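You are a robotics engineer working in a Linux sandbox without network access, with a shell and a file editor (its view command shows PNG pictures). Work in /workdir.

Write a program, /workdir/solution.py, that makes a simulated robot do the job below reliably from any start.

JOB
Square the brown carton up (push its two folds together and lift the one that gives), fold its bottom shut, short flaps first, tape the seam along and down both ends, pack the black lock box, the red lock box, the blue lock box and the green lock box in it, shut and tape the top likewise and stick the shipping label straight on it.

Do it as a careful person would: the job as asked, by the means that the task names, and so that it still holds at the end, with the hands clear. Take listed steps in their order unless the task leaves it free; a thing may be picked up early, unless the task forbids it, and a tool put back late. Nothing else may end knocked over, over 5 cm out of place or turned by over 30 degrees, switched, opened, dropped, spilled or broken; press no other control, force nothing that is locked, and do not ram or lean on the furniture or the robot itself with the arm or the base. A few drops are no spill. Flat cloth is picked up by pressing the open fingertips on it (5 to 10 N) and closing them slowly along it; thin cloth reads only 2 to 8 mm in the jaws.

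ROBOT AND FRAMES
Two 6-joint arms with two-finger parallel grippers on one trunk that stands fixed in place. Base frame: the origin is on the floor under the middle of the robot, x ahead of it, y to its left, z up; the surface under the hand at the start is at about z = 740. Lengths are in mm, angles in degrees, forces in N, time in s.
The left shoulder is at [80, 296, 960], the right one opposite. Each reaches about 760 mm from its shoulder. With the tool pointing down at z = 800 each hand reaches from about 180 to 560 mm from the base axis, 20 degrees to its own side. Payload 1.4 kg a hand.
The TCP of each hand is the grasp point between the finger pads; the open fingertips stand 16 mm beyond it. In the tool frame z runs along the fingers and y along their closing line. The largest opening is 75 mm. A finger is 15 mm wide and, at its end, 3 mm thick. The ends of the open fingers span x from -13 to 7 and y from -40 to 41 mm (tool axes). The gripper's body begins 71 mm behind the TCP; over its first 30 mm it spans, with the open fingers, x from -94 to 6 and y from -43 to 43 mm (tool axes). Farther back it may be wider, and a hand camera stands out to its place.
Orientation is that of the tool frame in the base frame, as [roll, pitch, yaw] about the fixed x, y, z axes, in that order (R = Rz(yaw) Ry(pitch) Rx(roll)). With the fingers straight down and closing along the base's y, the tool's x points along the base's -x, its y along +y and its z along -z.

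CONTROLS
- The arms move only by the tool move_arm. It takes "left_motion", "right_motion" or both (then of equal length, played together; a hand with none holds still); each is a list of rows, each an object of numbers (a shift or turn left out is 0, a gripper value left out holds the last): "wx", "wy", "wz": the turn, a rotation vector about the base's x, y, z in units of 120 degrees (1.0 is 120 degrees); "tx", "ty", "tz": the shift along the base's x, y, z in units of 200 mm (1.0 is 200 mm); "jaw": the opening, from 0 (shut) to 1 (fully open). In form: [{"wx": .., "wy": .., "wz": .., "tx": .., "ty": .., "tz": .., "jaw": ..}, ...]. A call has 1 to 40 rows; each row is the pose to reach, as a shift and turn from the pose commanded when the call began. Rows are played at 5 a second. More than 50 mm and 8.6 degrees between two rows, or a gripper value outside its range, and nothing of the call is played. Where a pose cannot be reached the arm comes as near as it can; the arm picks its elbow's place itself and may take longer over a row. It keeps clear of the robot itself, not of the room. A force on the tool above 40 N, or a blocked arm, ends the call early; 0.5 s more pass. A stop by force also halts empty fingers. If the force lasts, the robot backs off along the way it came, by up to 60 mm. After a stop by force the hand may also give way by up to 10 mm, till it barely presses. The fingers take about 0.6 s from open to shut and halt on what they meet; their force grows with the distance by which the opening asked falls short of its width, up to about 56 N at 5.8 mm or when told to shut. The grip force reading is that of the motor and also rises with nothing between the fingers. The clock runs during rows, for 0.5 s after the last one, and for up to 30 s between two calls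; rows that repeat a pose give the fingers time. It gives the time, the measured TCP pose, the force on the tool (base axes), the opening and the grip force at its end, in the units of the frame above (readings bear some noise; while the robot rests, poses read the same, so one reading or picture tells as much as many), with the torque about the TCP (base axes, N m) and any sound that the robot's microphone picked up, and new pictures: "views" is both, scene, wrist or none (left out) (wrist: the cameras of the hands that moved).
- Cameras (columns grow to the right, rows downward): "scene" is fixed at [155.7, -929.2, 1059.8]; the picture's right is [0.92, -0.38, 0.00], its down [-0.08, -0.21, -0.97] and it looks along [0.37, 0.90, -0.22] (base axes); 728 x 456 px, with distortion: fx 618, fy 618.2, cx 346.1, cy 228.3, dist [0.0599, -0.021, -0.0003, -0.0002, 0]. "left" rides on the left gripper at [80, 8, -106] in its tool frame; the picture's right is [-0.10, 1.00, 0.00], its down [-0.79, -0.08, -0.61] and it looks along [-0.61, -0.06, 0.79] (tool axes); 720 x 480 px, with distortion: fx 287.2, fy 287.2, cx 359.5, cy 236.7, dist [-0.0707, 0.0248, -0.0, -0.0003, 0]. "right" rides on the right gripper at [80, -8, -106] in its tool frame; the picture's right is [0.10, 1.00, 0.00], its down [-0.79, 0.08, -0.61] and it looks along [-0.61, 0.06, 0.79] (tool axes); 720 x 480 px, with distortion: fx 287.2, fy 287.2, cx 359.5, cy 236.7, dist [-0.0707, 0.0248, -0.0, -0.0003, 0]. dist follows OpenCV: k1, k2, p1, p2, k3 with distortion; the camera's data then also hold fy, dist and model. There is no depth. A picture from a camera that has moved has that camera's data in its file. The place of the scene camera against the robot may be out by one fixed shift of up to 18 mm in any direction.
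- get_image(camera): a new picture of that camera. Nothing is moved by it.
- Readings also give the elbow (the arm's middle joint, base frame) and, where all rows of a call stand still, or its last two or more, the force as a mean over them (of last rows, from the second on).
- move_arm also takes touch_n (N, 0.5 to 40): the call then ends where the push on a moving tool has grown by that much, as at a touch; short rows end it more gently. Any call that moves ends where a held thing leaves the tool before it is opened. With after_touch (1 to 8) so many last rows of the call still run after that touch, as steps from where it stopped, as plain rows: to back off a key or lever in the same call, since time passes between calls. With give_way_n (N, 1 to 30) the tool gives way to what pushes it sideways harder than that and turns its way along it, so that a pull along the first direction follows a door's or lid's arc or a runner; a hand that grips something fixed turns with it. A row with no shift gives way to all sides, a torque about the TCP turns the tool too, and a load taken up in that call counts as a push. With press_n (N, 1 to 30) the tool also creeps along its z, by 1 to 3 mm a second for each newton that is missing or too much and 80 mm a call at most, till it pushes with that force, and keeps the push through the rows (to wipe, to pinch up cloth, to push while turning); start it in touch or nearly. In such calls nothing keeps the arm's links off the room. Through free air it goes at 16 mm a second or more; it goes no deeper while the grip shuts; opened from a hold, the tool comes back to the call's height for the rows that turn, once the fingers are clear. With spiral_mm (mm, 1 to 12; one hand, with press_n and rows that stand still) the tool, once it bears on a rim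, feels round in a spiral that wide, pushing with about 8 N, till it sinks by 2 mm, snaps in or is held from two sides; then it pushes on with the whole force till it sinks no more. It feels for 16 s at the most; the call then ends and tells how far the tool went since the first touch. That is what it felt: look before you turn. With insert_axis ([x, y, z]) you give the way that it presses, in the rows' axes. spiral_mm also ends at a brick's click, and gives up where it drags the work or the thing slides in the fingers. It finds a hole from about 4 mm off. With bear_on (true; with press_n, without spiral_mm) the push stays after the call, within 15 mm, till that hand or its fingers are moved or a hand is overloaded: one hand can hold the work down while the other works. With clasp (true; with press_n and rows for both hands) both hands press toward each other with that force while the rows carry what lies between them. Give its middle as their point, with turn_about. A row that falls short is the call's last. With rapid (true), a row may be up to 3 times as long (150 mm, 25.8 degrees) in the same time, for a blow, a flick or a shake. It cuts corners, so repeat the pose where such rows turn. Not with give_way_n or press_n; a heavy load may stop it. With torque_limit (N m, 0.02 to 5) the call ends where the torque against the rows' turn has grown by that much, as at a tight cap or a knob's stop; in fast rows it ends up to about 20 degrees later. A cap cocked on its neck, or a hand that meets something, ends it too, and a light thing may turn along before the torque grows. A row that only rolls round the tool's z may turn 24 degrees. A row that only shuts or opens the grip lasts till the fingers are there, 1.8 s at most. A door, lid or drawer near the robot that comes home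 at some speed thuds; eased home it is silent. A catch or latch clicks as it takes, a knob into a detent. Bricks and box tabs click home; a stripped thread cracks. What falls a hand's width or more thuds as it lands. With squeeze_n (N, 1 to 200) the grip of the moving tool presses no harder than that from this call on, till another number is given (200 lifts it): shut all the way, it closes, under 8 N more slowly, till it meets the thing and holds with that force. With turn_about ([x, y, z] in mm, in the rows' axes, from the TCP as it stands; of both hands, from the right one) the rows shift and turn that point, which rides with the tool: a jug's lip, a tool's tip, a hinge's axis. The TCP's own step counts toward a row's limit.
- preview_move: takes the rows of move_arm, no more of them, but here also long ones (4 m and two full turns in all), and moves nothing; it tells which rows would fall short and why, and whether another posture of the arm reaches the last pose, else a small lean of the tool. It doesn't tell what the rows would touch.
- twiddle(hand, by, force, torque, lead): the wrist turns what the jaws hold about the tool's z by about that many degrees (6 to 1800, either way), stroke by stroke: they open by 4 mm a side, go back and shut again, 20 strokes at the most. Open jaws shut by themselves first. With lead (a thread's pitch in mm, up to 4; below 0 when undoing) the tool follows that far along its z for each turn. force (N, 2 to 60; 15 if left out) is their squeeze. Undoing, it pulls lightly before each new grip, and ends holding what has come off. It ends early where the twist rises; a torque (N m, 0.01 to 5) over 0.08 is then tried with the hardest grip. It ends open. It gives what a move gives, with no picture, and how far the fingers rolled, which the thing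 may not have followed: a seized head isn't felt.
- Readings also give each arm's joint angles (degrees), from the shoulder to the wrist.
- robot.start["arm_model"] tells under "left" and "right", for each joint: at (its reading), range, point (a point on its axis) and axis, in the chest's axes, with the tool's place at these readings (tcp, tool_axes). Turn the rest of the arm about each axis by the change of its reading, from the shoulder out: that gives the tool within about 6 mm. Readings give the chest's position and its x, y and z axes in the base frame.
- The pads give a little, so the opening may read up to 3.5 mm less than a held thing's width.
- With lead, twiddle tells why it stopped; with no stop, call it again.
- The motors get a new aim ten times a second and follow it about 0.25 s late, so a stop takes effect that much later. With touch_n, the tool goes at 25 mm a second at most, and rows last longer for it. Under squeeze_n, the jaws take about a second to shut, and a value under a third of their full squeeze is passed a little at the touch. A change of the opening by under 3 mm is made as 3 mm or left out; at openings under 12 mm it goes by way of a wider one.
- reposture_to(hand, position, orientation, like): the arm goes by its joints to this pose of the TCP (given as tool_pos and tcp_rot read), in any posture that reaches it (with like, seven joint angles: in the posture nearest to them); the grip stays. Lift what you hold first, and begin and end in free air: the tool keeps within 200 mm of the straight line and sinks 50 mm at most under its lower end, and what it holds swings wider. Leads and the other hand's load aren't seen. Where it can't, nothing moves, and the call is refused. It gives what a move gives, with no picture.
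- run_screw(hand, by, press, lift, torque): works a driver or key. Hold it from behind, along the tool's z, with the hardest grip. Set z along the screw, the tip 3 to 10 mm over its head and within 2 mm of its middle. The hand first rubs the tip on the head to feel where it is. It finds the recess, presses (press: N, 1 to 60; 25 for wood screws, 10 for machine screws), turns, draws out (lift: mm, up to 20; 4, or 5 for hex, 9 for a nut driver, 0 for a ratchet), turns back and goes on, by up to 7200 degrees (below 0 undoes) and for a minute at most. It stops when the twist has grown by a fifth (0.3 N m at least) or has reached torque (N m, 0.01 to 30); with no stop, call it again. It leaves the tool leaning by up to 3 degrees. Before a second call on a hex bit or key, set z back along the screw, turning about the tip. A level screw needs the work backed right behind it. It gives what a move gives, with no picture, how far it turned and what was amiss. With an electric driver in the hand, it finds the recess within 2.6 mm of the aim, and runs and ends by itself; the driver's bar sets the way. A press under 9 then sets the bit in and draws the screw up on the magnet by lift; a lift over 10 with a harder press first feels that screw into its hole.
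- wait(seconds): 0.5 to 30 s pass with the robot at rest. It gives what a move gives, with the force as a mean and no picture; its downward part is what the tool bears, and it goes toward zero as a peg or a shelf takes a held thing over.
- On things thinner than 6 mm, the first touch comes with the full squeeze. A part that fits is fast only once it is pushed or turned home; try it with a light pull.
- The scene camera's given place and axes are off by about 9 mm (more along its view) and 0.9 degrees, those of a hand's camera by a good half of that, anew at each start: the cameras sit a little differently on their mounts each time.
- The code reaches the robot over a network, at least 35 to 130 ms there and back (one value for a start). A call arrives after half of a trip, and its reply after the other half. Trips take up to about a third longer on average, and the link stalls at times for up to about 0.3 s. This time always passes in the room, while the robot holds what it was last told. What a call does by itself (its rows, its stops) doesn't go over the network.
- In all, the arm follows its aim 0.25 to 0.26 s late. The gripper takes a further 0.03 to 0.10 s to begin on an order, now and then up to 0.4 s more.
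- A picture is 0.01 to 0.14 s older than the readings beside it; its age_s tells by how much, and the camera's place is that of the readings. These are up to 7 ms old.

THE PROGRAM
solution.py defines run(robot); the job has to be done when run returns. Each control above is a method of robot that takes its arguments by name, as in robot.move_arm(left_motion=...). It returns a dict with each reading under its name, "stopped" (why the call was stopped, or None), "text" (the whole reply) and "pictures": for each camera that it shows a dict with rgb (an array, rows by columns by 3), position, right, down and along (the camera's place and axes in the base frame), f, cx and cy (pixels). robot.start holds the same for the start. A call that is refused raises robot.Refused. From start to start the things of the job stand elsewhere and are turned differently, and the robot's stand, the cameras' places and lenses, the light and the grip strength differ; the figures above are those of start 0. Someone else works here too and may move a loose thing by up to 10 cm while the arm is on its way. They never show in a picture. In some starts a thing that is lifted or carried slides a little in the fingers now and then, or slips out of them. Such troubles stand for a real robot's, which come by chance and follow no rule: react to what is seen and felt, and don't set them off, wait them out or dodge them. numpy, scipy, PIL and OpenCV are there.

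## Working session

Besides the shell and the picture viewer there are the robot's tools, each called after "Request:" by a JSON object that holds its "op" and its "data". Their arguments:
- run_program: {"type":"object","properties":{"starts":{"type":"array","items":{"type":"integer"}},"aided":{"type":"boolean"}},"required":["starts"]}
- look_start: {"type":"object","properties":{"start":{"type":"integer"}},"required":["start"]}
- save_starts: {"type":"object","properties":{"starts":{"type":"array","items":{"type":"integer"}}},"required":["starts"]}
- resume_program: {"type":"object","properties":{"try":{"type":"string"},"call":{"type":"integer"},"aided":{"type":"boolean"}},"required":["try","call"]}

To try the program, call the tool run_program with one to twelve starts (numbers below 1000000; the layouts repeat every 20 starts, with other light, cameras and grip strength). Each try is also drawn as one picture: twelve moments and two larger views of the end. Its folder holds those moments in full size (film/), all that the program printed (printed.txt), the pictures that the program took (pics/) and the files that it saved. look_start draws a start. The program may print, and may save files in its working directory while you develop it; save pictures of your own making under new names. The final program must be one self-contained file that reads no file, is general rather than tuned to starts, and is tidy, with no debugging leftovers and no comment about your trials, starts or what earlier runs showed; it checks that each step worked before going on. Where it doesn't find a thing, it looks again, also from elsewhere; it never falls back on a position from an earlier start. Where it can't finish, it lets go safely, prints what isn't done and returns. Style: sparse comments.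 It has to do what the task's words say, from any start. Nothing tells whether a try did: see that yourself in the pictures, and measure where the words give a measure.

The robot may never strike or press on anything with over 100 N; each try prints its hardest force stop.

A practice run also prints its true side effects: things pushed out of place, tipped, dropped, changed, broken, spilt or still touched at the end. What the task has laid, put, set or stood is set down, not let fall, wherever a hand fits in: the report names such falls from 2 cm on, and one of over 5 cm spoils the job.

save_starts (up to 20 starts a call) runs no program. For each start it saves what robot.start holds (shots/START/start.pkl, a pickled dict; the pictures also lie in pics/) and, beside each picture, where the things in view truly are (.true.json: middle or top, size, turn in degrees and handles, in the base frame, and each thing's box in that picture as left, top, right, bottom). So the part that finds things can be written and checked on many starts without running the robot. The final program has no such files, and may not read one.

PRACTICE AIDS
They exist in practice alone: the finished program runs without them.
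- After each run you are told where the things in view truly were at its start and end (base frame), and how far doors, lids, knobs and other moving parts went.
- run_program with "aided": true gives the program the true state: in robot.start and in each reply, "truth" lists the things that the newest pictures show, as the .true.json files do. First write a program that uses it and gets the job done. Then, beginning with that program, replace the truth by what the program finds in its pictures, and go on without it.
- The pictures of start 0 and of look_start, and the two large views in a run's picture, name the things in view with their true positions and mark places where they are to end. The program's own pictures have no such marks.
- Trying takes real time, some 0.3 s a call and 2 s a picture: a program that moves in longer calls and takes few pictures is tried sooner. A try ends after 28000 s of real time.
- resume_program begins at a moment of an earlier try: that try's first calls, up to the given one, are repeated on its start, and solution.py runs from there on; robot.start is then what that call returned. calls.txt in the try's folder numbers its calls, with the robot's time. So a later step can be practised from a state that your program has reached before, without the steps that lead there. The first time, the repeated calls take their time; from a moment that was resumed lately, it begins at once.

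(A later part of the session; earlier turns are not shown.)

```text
truly, at the start (base frame, mm): brown carton middle [480.0, -115.0, 742.0], turned -90.0 degrees; black lock box middle [571.0, 267.0, 758.0], turned -100.0 degrees; brown carton inside top [440.0, -115.0, 818.0], turned -90.0 degrees; red lock box middle [352.0, 182.0, 758.0], turned 88.0 degrees; blue lock box middle [446.0, 82.0, 758.0], turned -179.0 degrees; green lock box middle [540.0, 168.0, 758.0], turned -9.0 degrees; shipping label middle [675.0, 130.0, 815.0], turned -90.0 degrees; brown carton left bottom flap middle [400.0, -80.0, 748.0], turned to 0.0 degrees (shut 90.0, open 0.0); brown carton front bottom flap middle [396.0, -115.0, 742.0], turned to 0.0 degrees (shut 90.0, open 0.0); brown carton back bottom flap middle [396.0, -265.0, 751.0], turned to 0.0 degrees (shut 90.0, open 0.0); brown carton left wall middle [480.0, -80.0, 748.0], turned to 2.0 degrees (shut 90.0, open 0.0); brown carton right bottom flap middle [400.0, -300.0, 744.0], turned to -0.0 degrees (shut 90.0, open 0.0); brown carton back wall middle [480.0, -265.0, 751.0], turned to 178.0 degrees (shut 90.0, open 0.0); brown carton left top flap middle [560.0, -80.0, 748.0], turned to 0.0 degrees (shut 90.0, open 0.0); brown carton right wall middle [480.0, -300.0, 744.0], turned to 2.0 degrees (shut 90.0, open 0.0); brown carton front top flap middle [564.0, -115.0, 742.0], turned to 0.0 degrees (shut 90.0, open 0.0)
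truly, at the end (base frame, mm): brown carton middle [495.0, -94.0, 787.0], turned -51.0 degrees; shipping label middle [418.0, -171.0, 835.0], turned -142.0 degrees; brown carton back top flap middle [405.0, -167.0, 833.0], turned to 90.2 degrees (shut 90.0, open 0.0); brown carton back wall middle [375.0, -191.0, 787.0], turned to 90.7 degrees (shut 90.0, open 0.0); brown carton right top flap middle [481.0, -200.0, 829.0], turned to 89.9 degrees (shut 90.0, open 0.0); brown carton left top flap middle [389.0, -85.0, 829.0], turned to 89.9 degrees (shut 90.0, open 0.0); brown carton back bottom flap middle [405.0, -167.0, 742.0], turned to 90.0 degrees (shut 90.0, open 0.0); brown carton front top flap middle [465.0, -118.0, 833.0], turned to 90.2 degrees (shut 90.0, open 0.0); brown carton right wall middle [505.0, -230.0, 787.0], turned to 89.3 degrees (shut 90.0, open 0.0); brown carton left wall middle [365.0, -55.0, 787.0], turned to 89.3 degrees (shut 90.0, open 0.0); blue tape gun middle [561.0, -496.0, 769.0], turned 9.0 degrees
truly, parts that move: brown carton left bottom flap turns from 90 (shut) to 0 (open) degrees: 0 at the start, 0 to 120.3 on the way, 89.7 at the end; brown carton front bottom flap turns from 90 (shut) to 0 (open) degrees: 0 at the start, -1.9 to 90.3 on the way, 90 at the end; brown carton back bottom flap turns from 90 (shut) to 0 (open) degrees: 0 at the start, -13.9 to 90.3 on the way, 90 at the end; brown carton left wall turns from 90 (shut) to 0 (open) degrees: 2 at the start, 2 to 135 on the way, 89.3 at the end; brown carton right bottom flap turns from 90 (shut) to 0 (open) degrees: -0 at the start, -0 to 119.3 on the way, 89.7 at the end; brown carton back wall turns from 90 (shut) to 0 (open) degrees: 178 at the start,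 45 to 178 on the way, 90.7 at the end; brown carton left top flap turns from 90 (shut) to 0 (open) degrees: 0 at the start, 0 to 120.5 on the way, 89.9 at the end; brown carton right wall turns from 90 (shut) to 0 (open) degrees: 2 at the start, 2 to 135 on the way, 89.3 at the end

start 360: the program ran to its end; ended at 1177 s after 342 calls; force stops 0; side effects: none; picture: runs/109_start360/film.png
truly, at the start (base frame, mm): brown carton middle [415.0, -91.0, 742.0], turned -110.0 degrees; black lock box middle [336.0, 121.0, 758.0], turned -149.0 degrees; brown carton inside top [378.0, -78.0, 818.0], turned -110.0 degrees; red lock box middle [314.0, 288.0, 758.0], turned 158.0 degrees; blue lock box middle [522.0, 112.0, 758.0], turned 165.0 degrees; green lock box middle [478.0, 234.0, 758.0], turned -9.0 degrees; shipping label middle [679.0, 115.0, 815.0], turned -83.0 degrees; brown carton left bottom flap middle [352.0, -31.0, 748.0], turned to 0.0 degrees (shut 90.0, open 0.0); brown carton front bottom flap middle [336.0, -63.0, 742.0], turned to 0.0 degrees (shut 90.0, open 0.0); brown carton back bottom flap middle [286.0, -204.0, 751.0], turned to 0.0 degrees (shut 90.0, open 0.0); brown carton left wall middle [427.0, -58.0, 748.0], turned to 2.0 degrees (shut 90.0, open 0.0); brown carton right bottom flap middle [278.0, -239.0, 744.0], turned to -0.0 degrees (shut 90.0, open 0.0); brown carton back wall middle [365.0, -232.0, 751.0], turned to 178.0 degrees (shut 90.0, open 0.0); brown carton left top flap middle [502.0, -85.0, 748.0], turned to 0.0 degrees (shut 90.0, open 0.0); brown carton right wall middle [353.0, -266.0, 744.0], turned to 2.0 degrees (shut 90.0, open 0.0); brown carton front top flap middle [494.0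, -120.0, 742.0], turned to 0.0 degrees (shut 90.0, open 0.0)
truly, at the end (base frame, mm): brown carton middle [324.0, -199.0, 861.0], turned -11.0 degrees; black lock box middle [336.0, 121.0, 758.0], turned -149.0 degrees; red lock box middle [314.0, 288.0, 758.0], turned 158.0 degrees; blue lock box middle [437.0, 369.0, 758.0], turned 160.0 degrees; green lock box middle [478.0, 234.0, 758.0], turned -9.0 degrees; shipping label middle [679.0, 115.0, 815.0], turned -83.0 degrees; brown carton front bottom flap middle [323.0, -202.0, 945.0], turned to -4.9 degrees (shut 90.0, open 0.0); brown carton left bottom flap middle [264.0, -117.0, 939.0], turned to 21.9 degrees (shut 90.0, open 0.0); brown carton left wall middle [251.0, -110.0, 861.0], turned to 71.7 degrees (shut 90.0, open 0.0); brown carton front top flap middle [324.0, -199.0, 778.0], turned to -0.6 degrees (shut 90.0, open 0.0); brown carton right bottom flap middle [464.0, -150.0, 941.0], turned to 10.7 degrees (shut 90.0, open 0.0); brown carton left top flap middle [252.0, -110.0, 782.0], turned to 1.3 degrees (shut 90.0, open 0.0); brown carton back bottom flap middle [398.0, -63.0, 945.0], turned to -1.5 degrees (shut 90.0, open 0.0); brown carton right wall middle [471.0, -153.0, 861.0], turned to 71.7 degrees (shut 90.0, open 0.0); brown carton back wall middle [398.0, -64.0, 861.0], turned to 108.3 degrees (shut 90.0, open 0.0); blue tape gun middle [404.0, -543.0, 769.0], turned 49.0 degrees
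truly, parts that move: brown carton left bottom flap turns from 90 (shut) to 0 (open) degrees: 0 at the start, 0 to 77.2 on the way, 21.9 at the end; brown carton front bottom flap turns from 90 (shut) to 0 (open) degrees: 0 at the start, -10.3 to 3 on the way, -4.9 at the end; brown carton back bottom flap turns from 90 (shut) to 0 (open) degrees: 0 at the start, -12.3 to 0 on the way, -1.5 at the end; brown carton left wall turns from 90 (shut) to 0 (open) degrees: 2 at the start, 2 to 92.4 on the way, 71.7 at the end; brown carton right bottom flap turns from 90 (shut) to 0 (open) degrees: -0 at the start, -0.3 to 35.5 on the way, 10.7 at the end; brown carton back wall turns from 90 (shut) to 0 (open) degrees: 178 at the start, 45 to 178 on the way, 108.3 at the end; brown carton left top flap turns from 90 (shut) to 0 (open) degrees: 0 at the start, 0 to 1.4 on the way, 1.3 at the end; brown carton right wall turns from 90 (shut) to 0 (open) degrees: 2 at the start, 2 to 135 on the way, 71.7 at the end
Trouble with folding and taping the bottom: the carton has left the fingertips
Trouble with folding and taping the bottom: the carton has left the fingertips
Trouble with folding and taping the bottom: the carton does not stand in its place
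Trouble with folding and taping the bottom: the carton does not stand in its place
Trouble with folding and taping the bottom: the carton does not stand in its place
Not done: folding and taping the bottom, turning it over, packing the boxes, folding and taping the top, labelling, putting the tape gun back, clearing the hands

start 361: the program ran to its end; ended at 1080 s after 496 calls; force stops 0; side effects: none; picture: runs/109_start361/film.png
truly, at the start (base frame, mm): brown carton middle [470.0, -23.0, 742.0], turned -82.0 degrees; black lock box middle [268.0, 166.0, 758.0], turned -104.0 degrees; brown carton inside top [430.0, -29.0, 818.0], turned -82.0 degrees; red lock box middle [314.0, 290.0, 758.0], turned 99.0 degrees; blue lock box middle [472.0, 174.0, 758.0], turned 136.0 degrees; green lock box middle [455.0, 325.0, 758.0], turned 154.0 degrees; shipping label middle [630.0, 228.0, 815.0], turned -102.0 degrees; brown carton left bottom flap middle [385.0, 0.0, 748.0], turned to 0.0 degrees (shut 90.0, open 0.0); brown carton front bottom flap middle [387.0, -35.0, 742.0], turned to 0.0 degrees (shut 90.0, open 0.0); brown carton left wall middle [465.0, 12.0, 748.0], turned to 2.0 degrees (shut 90.0, open 0.0); brown carton back bottom flap middle [409.0, -183.0, 751.0], turned to 0.0 degrees (shut 90.0, open 0.0); brown carton right bottom flap middle [418.0, -218.0, 744.0], turned to -0.0 degrees (shut 90.0, open 0.0); brown carton back wall middle [492.0, -171.0, 751.0], turned to 178.0 degrees (shut 90.0, open 0.0); brown carton left top flap middle [544.0, 23.0, 748.0], turned to 0.0 degrees (shut 90.0, open 0.0); brown carton front top flap middle [553.0, -11.0, 742.0], turned to 0.0 degrees (shut 90.0, open 0.0);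 brown carton back top flap middle [574.0, -159.0, 751.0], turned to 0.0 degrees (shut 90.0, open 0.0)
truly, at the end (base frame, mm): shipping label middle [385.0, -124.0, 835.0], turned -142.0 degrees; blue tape gun middle [393.0, -358.0, 769.0], turned 6.0 degrees; brown carton back wall middle [346.0, -147.0, 787.0], turned to 90.5 degrees (shut 90.0, open 0.0); brown carton back top flap middle [376.0, -124.0, 833.0], turned to 90.2 degrees (shut 90.0, open 0.0); brown carton right top flap middle [451.0, -157.0, 829.0], turned to 89.9 degrees (shut 90.0, open 0.0); brown carton right wall middle [475.0, -187.0, 787.0], turned to 89.5 degrees (shut 90.0, open 0.0); brown carton back bottom flap middle [376.0, -124.0, 742.0], turned to 90.0 degrees (shut 90.0, open 0.0); brown carton left top flap middle [360.0, -41.0, 829.0], turned to 89.9 degrees (shut 90.0, open 0.0); brown carton front top flap middle [436.0, -75.0, 833.0], turned to 90.2 degrees (shut 90.0, open 0.0); brown carton left wall middle [336.0, -11.0, 787.0], turned to 89.5 degrees (shut 90.0, open 0.0)
truly, parts that move: brown carton left bottom flap turns from 90 (shut) to 0 (open) degrees: 0 at the start, 0 to 119.6 on the way, 89.7 at the end; brown carton front bottom flap turns from 90 (shut) to 0 (open) degrees: 0 at the start, -2.8 to 90.3 on the way, 90 at the end; brown carton left wall turns from 90 (shut) to 0 (open) degrees: 2 at the start, 2 to 134.4 on the way, 89.5 at the end; brown carton back bottom flap turns from 90 (shut) to 0 (open) degrees: 0 at the start, -13.8 to 90.3 on the way, 90 at the end; brown carton right bottom flap turns from 90 (shut) to 0 (open) degrees: -0 at the start, -0 to 122.1 on the way, 89.7 at the end; brown carton back wall turns from 90 (shut)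 to 0 (open) degrees: 178 at the start, 45.6 to 178 on the way, 90.5 at the end; brown carton left top flap turns from 90 (shut) to 0 (open) degrees: 0 at the start, 0 to 119.2 on the way, 89.9 at the end; brown carton front top flap turns from 90 (shut) to 0 (open) degrees: 0 at the start, -13.9 to 90.3 on the way, 90.2 at the end

start 362: the program ran to its end; ended at 1073 s after 472 calls; force stops 0; side effects: none; picture: runs/109_start362/film.png
truly, at the start (base frame, mm): brown carton middle [384.0, -91.0, 742.0], turned -90.0 degrees; black lock box middle [368.0, 74.0, 758.0], turned 164.0 degrees; brown carton inside top [344.0, -91.0, 818.0], turned -90.0 degrees; red lock box middle [311.0, 221.0, 758.0], turned -41.0 degrees; blue lock box middle [620.0, -31.0, 758.0], turned -16.0 degrees; green lock box middle [453.0, 223.0, 758.0], turned 52.0 degrees; shipping label middle [625.0, 130.0, 815.0], turned -90.0 degrees; brown carton left bottom flap middle [304.0, -56.0, 748.0], turned to 0.0 degrees (shut 90.0, open 0.0); brown carton front bottom flap middle [300.0, -91.0, 742.0], turned to 0.0 degrees (shut 90.0, open 0.0); brown carton left wall middle [384.0, -56.0, 748.0], turned to 2.0 degrees (shut 90.0, open 0.0); brown carton back bottom flap middle [300.0, -241.0, 751.0], turned to 0.0 degrees (shut 90.0, open 0.0); brown carton left top flap middle [464.0, -56.0, 748.0], turned to 0.0 degrees (shut 90.0, open 0.0); brown carton back wall middle [384.0, -241.0, 751.0], turned to 178.0 degrees (shut 90.0, open 0.0); brown carton front top flap middle [468.0, -91.0, 742.0], turned to 0.0 degrees (shut 90.0, open 0.0); brown carton right bottom flap middle [304.0, -276.0, 744.0], turned to -0.0 degrees (shut 90.0, open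 0.0); brown carton right wall middle [383.0, -276.0, 744.0], turned to 2.0 degrees (shut 90.0, open 0.0)
truly, at the end (base frame, mm): brown carton middle [480.0, -92.0, 787.0], turned -51.0 degrees; shipping label middle [403.0, -170.0, 835.0], turned -141.0 degrees; brown carton back top flap middle [393.0, -167.0, 833.0], turned to 90.2 degrees (shut 90.0, open 0.0); brown carton back wall middle [363.0, -192.0, 787.0], turned to 91.0 degrees (shut 90.0, open 0.0); brown carton right top flap middle [468.0, -199.0, 829.0], turned to 89.9 degrees (shut 90.0, open 0.0); brown carton left top flap middle [376.0, -85.0, 829.0], turned to 89.9 degrees (shut 90.0, open 0.0); brown carton back bottom flap middle [393.0, -167.0, 742.0], turned to 90.0 degrees (shut 90.0, open 0.0); brown carton front top flap middle [451.0, -117.0, 833.0], turned to 90.2 degrees (shut 90.0, open 0.0); brown carton right wall middle [493.0, -229.0, 787.0], turned to 89.0 degrees (shut 90.0, open 0.0); brown carton left wall middle [351.0, -56.0, 787.0], turned to 89.0 degrees (shut 90.0, open 0.0); blue tape gun middle [513.0, -496.0, 769.0], turned 9.0 degrees
truly, parts that move: brown carton left bottom flap turns from 90 (shut) to 0 (open) degrees: 0 at the start, 0 to 121.8 on the way, 89.7 at the end; brown carton front bottom flap turns from 90 (shut) to 0 (open) degrees: 0 at the start, 0 to 90.3 on the way, 90 at the end; brown carton left wall turns from 90 (shut) to 0 (open) degrees: 2 at the start, 2 to 134.7 on the way, 89 at the end; brown carton back bottom flap turns from 90 (shut) to 0 (open) degrees: 0 at the start, -14.3 to 90.3 on the way, 90 at the end; brown carton left top flap turns from 90 (shut) to 0 (open) degrees: 0 at the start, 0 to 118.6 on the way, 89.9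 at the end; brown carton back wall turns from 90 (shut) to 0 (open) degrees: 178 at the start, 45.3 to 178 on the way, 91 at the end; brown carton front top flap turns from 90 (shut) to 0 (open) degrees: 0 at the start, -14.9 to 90.3 on the way, 90.2 at the end; brown carton right bottom flap turns from 90 (shut) to 0 (open) degrees: -0 at the start, -0 to 123.1 on the way, 89.7 at the end

start 368: the program ran to its end; ended at 1169 s after 545 calls; force stops 0; side effects: none; picture: runs/109_start368/film.png
truly, at the start (base frame, mm): brown carton middle [354.0, -147.0, 742.0], turned -62.0 degrees; black lock box middle [311.0, 46.0, 758.0], turned -171.0 degrees; brown carton inside top [319.0, -166.0, 818.0], turned -62.0 degrees; red lock box middle [310.0, 198.0, 758.0], turned 73.0 degrees; blue lock box middle [492.0, 44.0, 758.0], turned -3.0 degrees; green lock box middle [535.0, 201.0, 758.0], turned 133.0 degrees; shipping label middle [624.0, 54.0, 815.0], turned -89.0 degrees; brown carton left wall middle [337.0, -116.0, 748.0], turned to 2.0 degrees (shut 90.0, open 0.0); brown carton left bottom flap middle [267.0, -154.0, 748.0], turned to 0.0 degrees (shut 90.0, open 0.0); brown carton left top flap middle [407.0, -78.0, 748.0], turned to 0.0 degrees (shut 90.0, open 0.0); brown carton front bottom flap middle [280.0, -187.0, 742.0], turned to 0.0 degrees (shut 90.0, open 0.0); brown carton front top flap middle [428.0, -107.0, 742.0], turned to 0.0 degrees (shut 90.0, open 0.0); brown carton back wall middle [425.0, -279.0, 751.0], turned to 178.0 degrees (shut 90.0, open 0.0); brown carton back bottom flap middle [351.0, -319.0, 751.0], turned to 0.0 degrees (shut 90.0, open 0.0); brown carton back top flap middle [499.0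, -239.0, 751.0], turned to 0.0 degrees (shut 90.0, open 0.0); brown carton right wall middle [442.0, -310.0, 744.0], turned to 2.0 degrees (shut 90.0, open 0.0)
truly, at the end (base frame, mm): brown carton middle [464.0, -90.0, 787.0], turned -50.0 degrees; shipping label middle [388.0, -165.0, 835.0], turned -139.0 degrees; brown carton back top flap middle [376.0, -165.0, 833.0], turned to 90.2 degrees (shut 90.0, open 0.0); brown carton back wall middle [347.0, -190.0, 787.0], turned to 90.1 degrees (shut 90.0, open 0.0); brown carton right top flap middle [453.0, -196.0, 829.0], turned to 89.9 degrees (shut 90.0, open 0.0); brown carton left top flap middle [358.0, -84.0, 829.0], turned to 89.9 degrees (shut 90.0, open 0.0); brown carton back bottom flap middle [376.0, -165.0, 742.0], turned to 90.0 degrees (shut 90.0, open 0.0); brown carton right wall middle [478.0, -225.0, 787.0], turned to 89.9 degrees (shut 90.0, open 0.0); brown carton front top flap middle [435.0, -114.0, 833.0], turned to 90.2 degrees (shut 90.0, open 0.0); brown carton left wall middle [333.0, -55.0, 787.0], turned to 89.9 degrees (shut 90.0, open 0.0); blue tape gun middle [437.0, -549.0, 769.0], turned 4.0 degrees
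truly, parts that move: brown carton left wall turns from 90 (shut) to 0 (open) degrees: 2 at the start, 2 to 91.6 on the way, 89.9 at the end; brown carton left bottom flap turns from 90 (shut) to 0 (open) degrees: 0 at the start, 0 to 119.3 on the way, 89.7 at the end; brown carton left top flap turns from 90 (shut) to 0 (open) degrees: 0 at the start, 0 to 118.2 on the way, 89.9 at the end; brown carton front bottom flap turns from 90 (shut) to 0 (open) degrees: 0 at the start, -0.1 to 90.3 on the way, 90 at the end; brown carton front top flap turns from 90 (shut) to 0 (open) degrees: 0 at the start, -15.5 to 90.3 on the way, 90.2 at the end; brown carton back wall turns from 90 (shut) to 0 (open) degrees: 178 at the start, 45 to 178 on the way, 90.1 at the end; brown carton back bottom flap turns from 90 (shut) to 0 (open) degrees: 0 at the start, -14.3 to 90.3 on the way, 90 at the end; brown carton back top flap turns from 90 (shut) to 0 (open) degrees: 0 at the start, -7.5 to 90.3 on the way, 90.2 at the end

start 372: the program ran to its end; ended at 1099 s after 487 calls; force stops 0; side effects: none; picture: runs/109_start372/film.png
truly, at the start (base frame, mm): brown carton middle [413.0, -37.0, 742.0], turned -66.0 degrees; black lock box middle [361.0, 239.0, 758.0], turned 33.0 degrees; brown carton inside top [377.0, -53.0, 818.0], turned -66.0 degrees; red lock box middle [391.0, 420.0, 758.0], turned 7.0 degrees; blue lock box middle [494.0, 169.0, 758.0], turned 152.0 degrees; green lock box middle [568.0, 338.0, 758.0], turned -69.0 degrees; shipping label middle [673.0, 209.0, 815.0], turned -86.0 degrees; brown carton left bottom flap middle [326.0, -37.0, 748.0], turned to 0.0 degrees (shut 90.0, open 0.0); brown carton front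 bottom flap middle [336.0, -70.0, 742.0], turned to 0.0 degrees (shut 90.0, open 0.0); brown carton left wall middle [399.0, -5.0, 748.0], turned to 2.0 degrees (shut 90.0, open 0.0); brown carton back bottom flap middle [396.0, -208.0, 751.0], turned to 0.0 degrees (shut 90.0, open 0.0); brown carton left top flap middle [472.0, 27.0, 748.0], turned to 0.0 degrees (shut 90.0, open 0.0); brown carton front top flap middle [490.0, -3.0, 742.0], turned to 0.0 degrees (shut 90.0, open 0.0); brown carton back wall middle [473.0, -174.0, 751.0], turned to 178.0 degrees (shut 90.0, open 0.0); brown carton right bottom flap middle [414.0, -238.0, 744.0], turned to -0.0 degrees (shut 90.0, open 0.0); brown carton right wall middle [487.0, -206.0, 744.0], turned to 2.0 degrees (shut 90.0, open 0.0)
truly, at the end (base frame, mm): brown carton middle [477.0, -94.0, 787.0], turned -50.0 degrees; shipping label middle [401.0, -169.0, 835.0], turned -140.0 degrees; brown carton back top flap middle [389.0, -169.0, 833.0], turned to 90.2 degrees (shut 90.0, open 0.0); brown carton back wall middle [360.0, -193.0, 787.0], turned to 90.7 degrees (shut 90.0, open 0.0); brown carton right top flap middle [465.0, -200.0, 829.0], turned to 89.9 degrees (shut 90.0, open 0.0); brown carton left top flap middle [372.0, -87.0, 829.0], turned to 89.9 degrees (shut 90.0, open 0.0); brown carton back bottom flap middle [389.0, -169.0, 742.0], turned to 90.0 degrees (shut 90.0, open 0.0); brown carton front top flap middle [448.0, -118.0, 833.0], turned to 90.2 degrees (shut 90.0, open 0.0); brown carton right wall middle [490.0, -230.0, 787.0], turned to 89.3 degrees (shut 90.0, open 0.0); brown carton left wall middle [347.0, -58.0, 787.0], turned to 89.3 degrees (shut 90.0, open 0.0); blue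 tape gun middle [484.0, -411.0, 769.0], turned -10.0 degrees
truly, parts that move: brown carton left bottom flap turns from 90 (shut) to 0 (open) degrees: 0 at the start, 0 to 120 on the way, 89.7 at the end; brown carton front bottom flap turns from 90 (shut) to 0 (open) degrees: 0 at the start, 0 to 90.3 on the way, 90 at the end; brown carton left wall turns from 90 (shut) to 0 (open) degrees: 2 at the start, 2 to 91.9 on the way, 89.3 at the end; brown carton back bottom flap turns from 90 (shut) to 0 (open) degrees: 0 at the start, -14.5 to 90.3 on the way, 90 at the end; brown carton left top flap turns from 90 (shut) to 0 (open) degrees: 0 at the start, 0 to 120.1 on the way, 89.9 at the end; brown carton front top flap turns from 90 (shut) to 0 (open) degrees: 0 at the start, -16.1 to 90.3 on the way, 90.2 at the end; brown carton back wall turns from 90 (shut) to 0 (open) degrees: 178 at the start, 45 to 178 on the way, 90.7 at the end; brown carton right bottom flap turns from 90 (shut) to 0 (open) degrees: -0 at the start, -0 to 122.6 on the way, 89.7 at the end
```

```bash
cd /workdir; cmp solution.py dev/bak109/solution.py && echo same; cat runs/109_start351/printed.txt; echo ----; cat runs/109_start360/printed.txt; wc -l dev/*.py | tail -30; ls runs/109_start351/pics | wc -l; ls runs/109_start360/pics | wc -l
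```

```text
same
Trouble with squaring the carton up: stopped in row 4 (left hand): the held thing left the tool; the commanded pose is now the measured one
Trouble with packing the boxes: the red box cannot be found
Trouble with packing the boxes: the red box cannot be found
Trouble with packing the boxes: the red box cannot be found
Trouble with packing the boxes: the red box cannot be found
Trouble with packing the boxes: the red box cannot be found
Not done: packing the boxes, folding and taping the top, labelling, putting the tape gun back, clearing the hands
----
Trouble with folding and taping the bottom: the carton has left the fingertips
Trouble with folding and taping the bottom: the carton has left the fingertips
Trouble with folding and taping the bottom: the carton does not stand in its place
Trouble with folding and taping the bottom: the carton does not stand in its place
Trouble with folding and taping the bottom: the carton does not stand in its place
Not done: folding and taping the bottom, turning it over, packing the boxes, folding and taping the top, labelling, putting the tape gun back, clearing the hands
    28 dev/pv3.py
    15 dev/r1.py
    22 dev/r2.py
    22 dev/r3.py
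     9 dev/r4.py
    10 dev/r5.py
    23 dev/r6.py
    24 dev/r7.py
   201 dev/rig.py
   170 dev/rig0.py
    36 dev/scan.py
    84 dev/sfm.py
   215 dev/sight.py
    12 dev/snd.py
    50 dev/space.py
    12 dev/sq.py
     8 dev/t_carry.py
    13 dev/t_edge.py
    20 dev/t_flip.py
    23 dev/t_ik.py
    22 dev/t_land.py
    18 dev/t_slide.py
    14 dev/t_sp.py
    22 dev/t_sp2.py
     9 dev/t_sv.py
    14 dev/t_ud.py
     9 dev/trk.py
    31 dev/verify.py
   203 dev/vision.py
  5835 total
402
344
```

View /workdir/runs/109_start351/film.png

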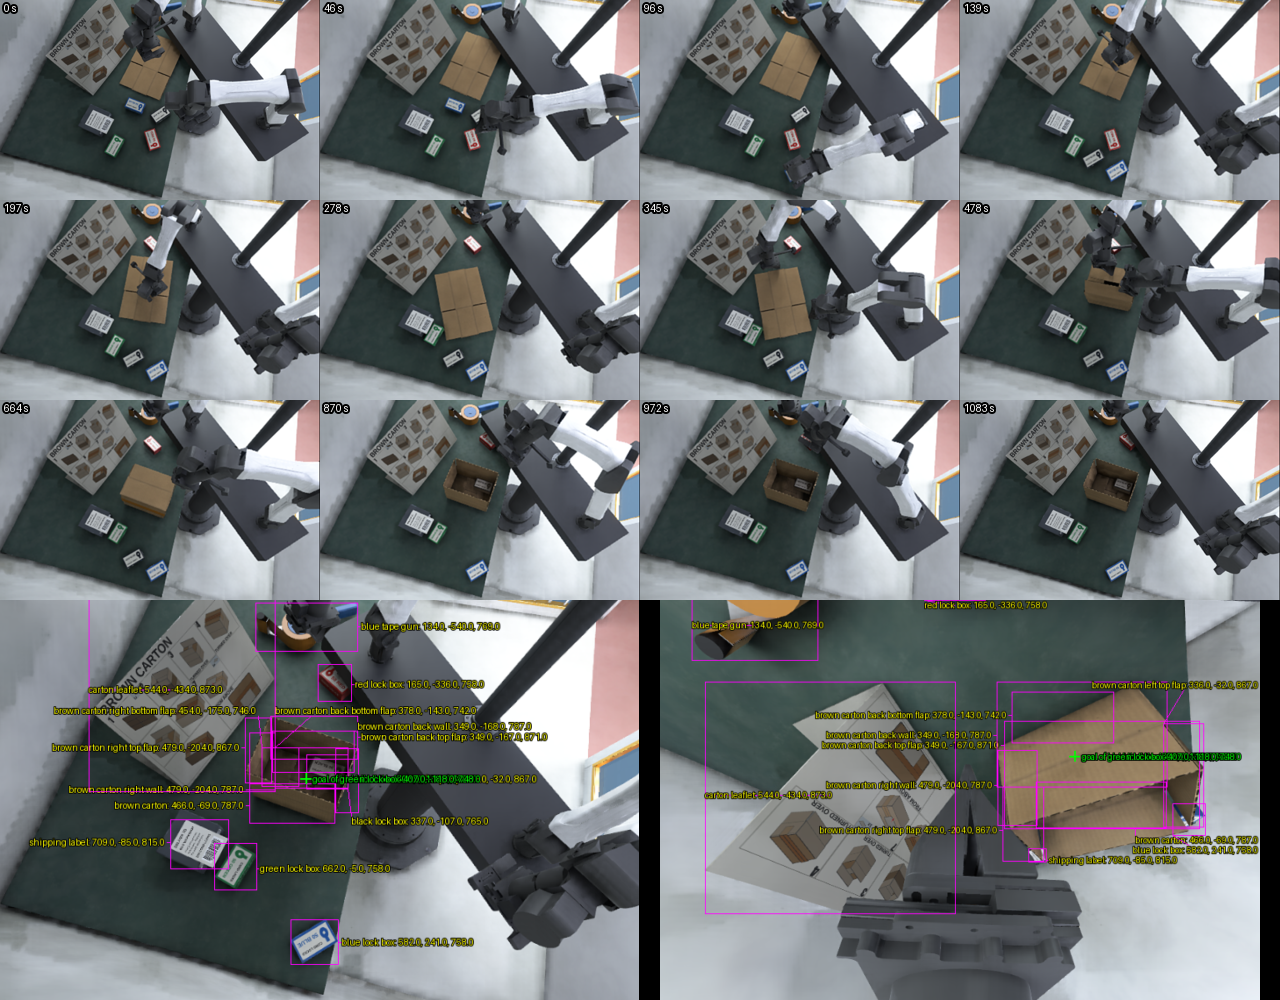

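View /workdir/runs/109_start360/film.png

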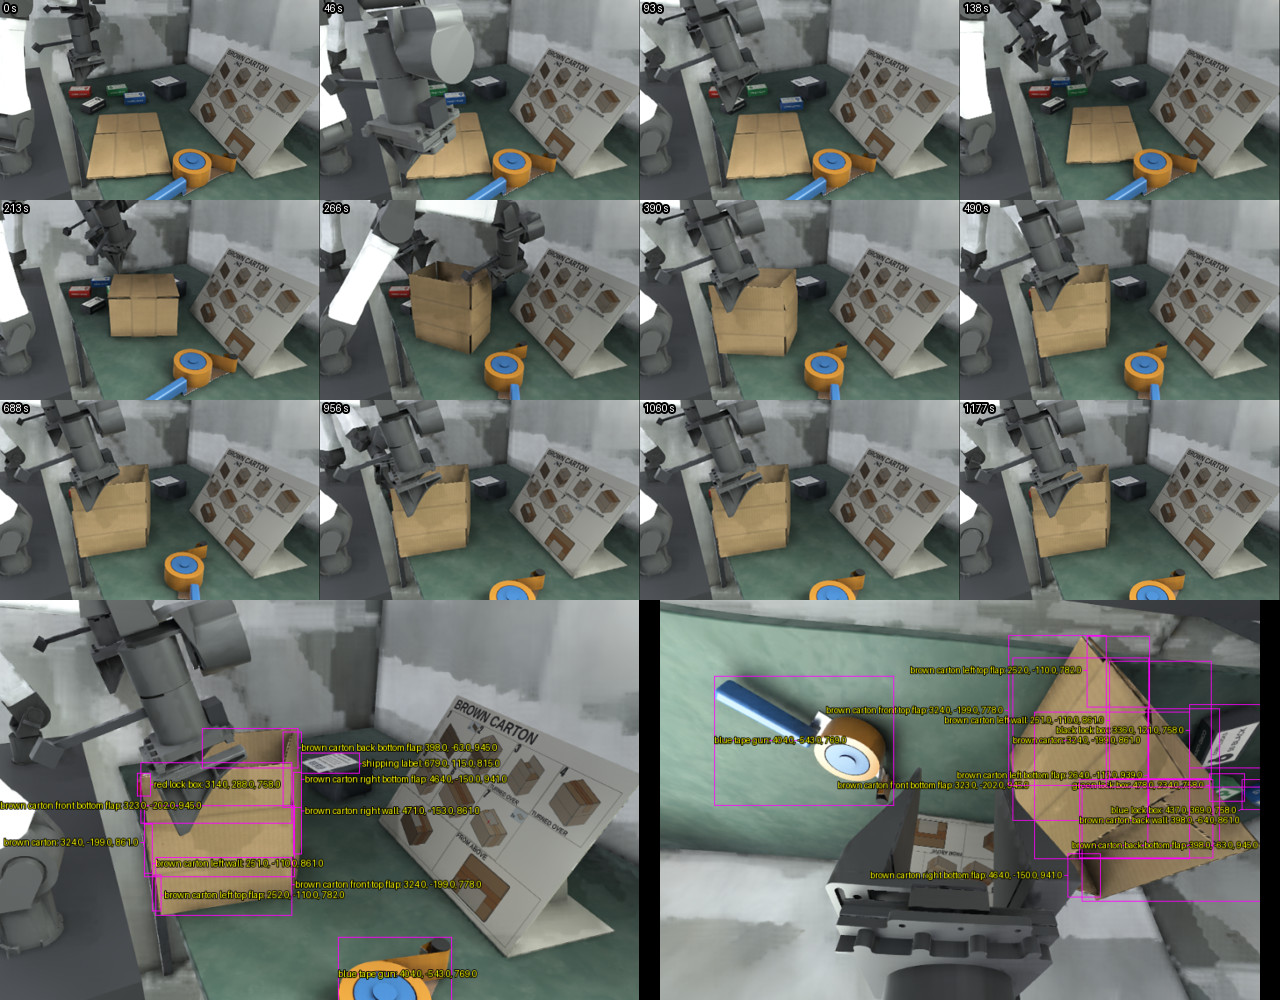

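```bash
cd /workdir; sed -n 120,260p dev/find.py
```

```text
        for p in places:
            if self.label is None or norm(p[:2] - self.label[:2, 3]) > 75:
                self.put_box(box_colour([plan], place(p)), place(p))
        for p in found(FLAT_CARTON, 10, [420, -80, 0], 240, np.arange(-90, 90, 5), .65)[0]:
            self.put_flat(place(p))
        for p in found(GUN, 52, [350, -400, 0], (350, 300), np.arange(-90, 90, 6), .4, 2)[0]:
            self.put_gun(place(p))
        some = [v for v in views if v.hand == 'right'][::2]
        p, share, length = LEAFLET.fit(views, LEAFLET.search(some, np.array([680, -320, -110.]), (250, 330), np.arange(-60, 61, 6))[0])
        if share > .4:
            self.blocks['leaflet'] = block(place(p) @ pose(-98 * Y, turn(X, -30)), [-212, 0, -5], [212, 150, 302])
            self.leaflet = place(p)  # dev
        things = {'label': self.label, 'carton': self.flat, 'tape gun': self.gun, **{c + ' box': self.boxes.get(c) for c in COLOURS}}
        return [name for name, F in things.items() if F is None]

    def on_table(self, P):
        """How far inside the table's edge these points lie."""
        corners = self.top[:, 0].astype(float)
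        inward = unit(np.roll(corners, -1, 0) - corners) @ [[0, 1], [-1, 0]]
        return (P[..., :2] @ inward.T - (corners * inward).sum(1)).min(-1)

    def watch(self, target, hands=HANDS, far=330., rise=55., swing=0.):
        """Pictures of a point, each from as near to the wanted distance and direction as there is room."""
        azimuth, height, roll, out = combinations(np.arange(-60, 61, 15), np.arange(35, 86, 10), np.arange(-60, 61, 20), [.7, .85, 1, 1.2])
        line, goals = turn(-Y, 17) @ Z, {}
        for h in hands:
            other, toward = self.other(h), bearing(target - [60, 300 * SIDE[h], 0])
            R = facing(toward + azimuth, 73 - height) @ turn(line, roll)
            T = pose(target, R) @ pose(-far * out[:, None] * line - [80, 8 * SIDE[h], -106])
            bonus = -np.abs(height - rise) / 3 - np.abs(azimuth - swing * SIDE[h]) / 8 - np.abs(roll) / 10 - 20 * np.abs(out - 1)
            with other.supposing(q=other.joints(goals[other.hand]) if goals else other.q):
                goals.update({h: T[i] for score, i in self.ranked(h, T[:, None], (), None, bonus, False, 40, 40)[:1]})
        if not goals:
            return []
        self.travel(**goals, hold=2, views='wrist')
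        return self.seen()

    def find(self, name, target, spot, views=(), hands=HANDS, far=330., wide=None):
        """What spot makes of the given pictures or of new ones from several sides; failing that, what wide makes of the table all round."""
        around = [target + 200 * heading(a) for a in range(0, 360, 60)]
        looks = [(spot, None)] + [(spot, (target, hands, far + more, *side)) for more, *side in ((0, 55), (70, 70, 30), (100, 45, -30))]
        for spot, look in looks + [(wide, (p, HANDS, far + 70, 65)) for p in around if wide and self.on_table(p) > 0]:
            views = self.watch(*look) if look else views
            for some in [views] * bool(views) + [[view] for view in views] * (len(views) > 1):
                found = spot(some)
                if found is not None:
                    return found
        raise Failed(f'the {name} cannot be found')

    def find_flat(self, views=()):
        """Like the other finders: true where the thing is still near the place that it was known at."""
        def spot(views):
            fits = []
            for shape in (FLAT_CARTON, *AJAR_CARTONS):
                p = shape.spot(views, placing(C), (.75, 450), 150, np.arange(-84, 85, 6))
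                fits += [] if p is None else [(*shape.fit(views, p), shape.faces(p)[..., 2].max() - TABLE)]
                if fits and fits[-1][1] > .86:
                    break
            print('   flat fits', [(f[0].round(), round(f[1], 2), round(f[2]), f[3]) for f in fits])  # dev
            return max(fits, key=merit, default=None)

        C = self.flat
        p, share, length, height = self.find('flat carton', apply(C, -75 * Y), spot, views, far=380.)
        self.put_flat(place(p), height)
        return near(C, self.flat, 12, 4)

    def find_box(self, colour, views=(), hands=HANDS):
        def spot(views, span=130):
            return BOX_TOP.spot(views, placing(B), (.8 - .03 * self.doubt, 130), span, np.arange(-90, 90, 7.5), lambda p: box_colour(views, place(p)) == colour)

        B = self.boxes[colour]
        self.put_box(colour, place(self.find(colour + ' box', apply(B, 36 * Z), spot, views, hands, wide=lambda views: spot(views, 340))))
        return near(B, self.boxes[colour], 12, 8)

    def find_gun(self, views=()):
        def spot(views, span=130):
            fits = []
            for shape, rest, least in rests:
                p = shape.spot(views, placing(F), (least, 300), span, np.arange(-180, 180, 6), lambda p: self.on_table(p) > -20)
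                if p is not None:
                    p, share, length = shape.fit(views, p)
                    fits.append((share ** 3 * length, place(p) @ rest))
                    if share > .88 and near(F, fits[-1][1], 130, 20):
                        break
            return max(fits, key=lambda f: f[0])[1] if fits else None

        F = self.gun
        rests = sorted(GUN_RESTS, key=lambda r: -r[1][2, :3] @ F[2, :3])
        if not (views and rests[0][0].stays(views, placing(F @ inv(rests[0][1])))):
            self.put_gun(self.find('tape gun', apply(F, [-30, 0, 30]), spot, (), ('right',), 300., lambda views: spot(views, 340)))
        return near(F, self.gun, 10, 5)

    @property
    def overturned(self):
        return self.gun[2, 2] < -.5

    @property
    def lying(self):
        return self.carton[2, 2] < .5

    @property
    def shut(self):
        return min(self.flaps.values()) > 80

    @property
    def carton_place(self):
        return np.array([*self.carton[:2, 3], bearing(self.carton[:3, 1]) - 90])

    def put_fitted(self, p, lying, below):
        if not lying and abs(wrap(p[2] - WORK_YAW)) > 90:
            p = np.r_[p[:2], p[2] + 180, p[3], np.roll(p[4:], 2)]
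        self.shear = p[3]
        self.put_carton(carton_pose(*p[:3], None if lying else TALL / 2 + below), p[4:], below)

    def find_carton(self, views=(), hands=HANDS):
        K, guess = self.carton, [*self.carton_place, self.shear, *self.flaps.values()]
        shape = carton_shape(self.lying, self.below, self.shut)
        self.shape = shape  # dev
        if not (views and shape.stays(views, guess)):
            p = self.find('carton', K[:3, 3], lambda views: shape.spot(views, guess, (.6, 400)), (), hands, 380.)
            self.put_fitted(p, self.lying, self.below)
        return near(K, self.carton, 10, 4)

    def inspect_carton(self, upset=True):
        """Finds the carton however its flaps stand and, if it may have been upset, however it has come to rest."""
        below, postures = 2 if self.taped else FLAP, [(self.lying, self.below, self.flaps.values())]
        if upset:
            standing = [(False, below, flaps) for flaps in (OPEN, (0, 70, 0, 70), (45, 80, 45, 80))] + [(False, FLAP, SHUT)]
            postures += [p for p in standing if self.lying or p[1] == self.below] + [(True, below, OPEN)] * (not self.packed)

        def spot(views):
            fits = []
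            for lying, below, flaps in postures:
                shape = carton_shape(lying, below, min(flaps) > 80)
                p = shape.spot(views, [*self.carton_place, 0, *flaps], (.3, 300), 140)
                fits += [] if p is None else [(*shape.fit(views, p), lying, below)]
            best = max(fits, key=merit, default=(None, 0))
            for k in range(4, 8) if fits else ():
                tries = [np.where(np.arange(8) == k, angle, best[0]) for angle in (0, 22, 45, 68, 90)]
                best = max([best] + [(*carton_shape(*best[3:], min(p[4:]) > 80).fit(views, p), *best[3:]) for p in tries], key=merit)
            print('   inspect', self.count, [(round(f[1], 2), round(f[2])) for f in fits], best)  # dev
```

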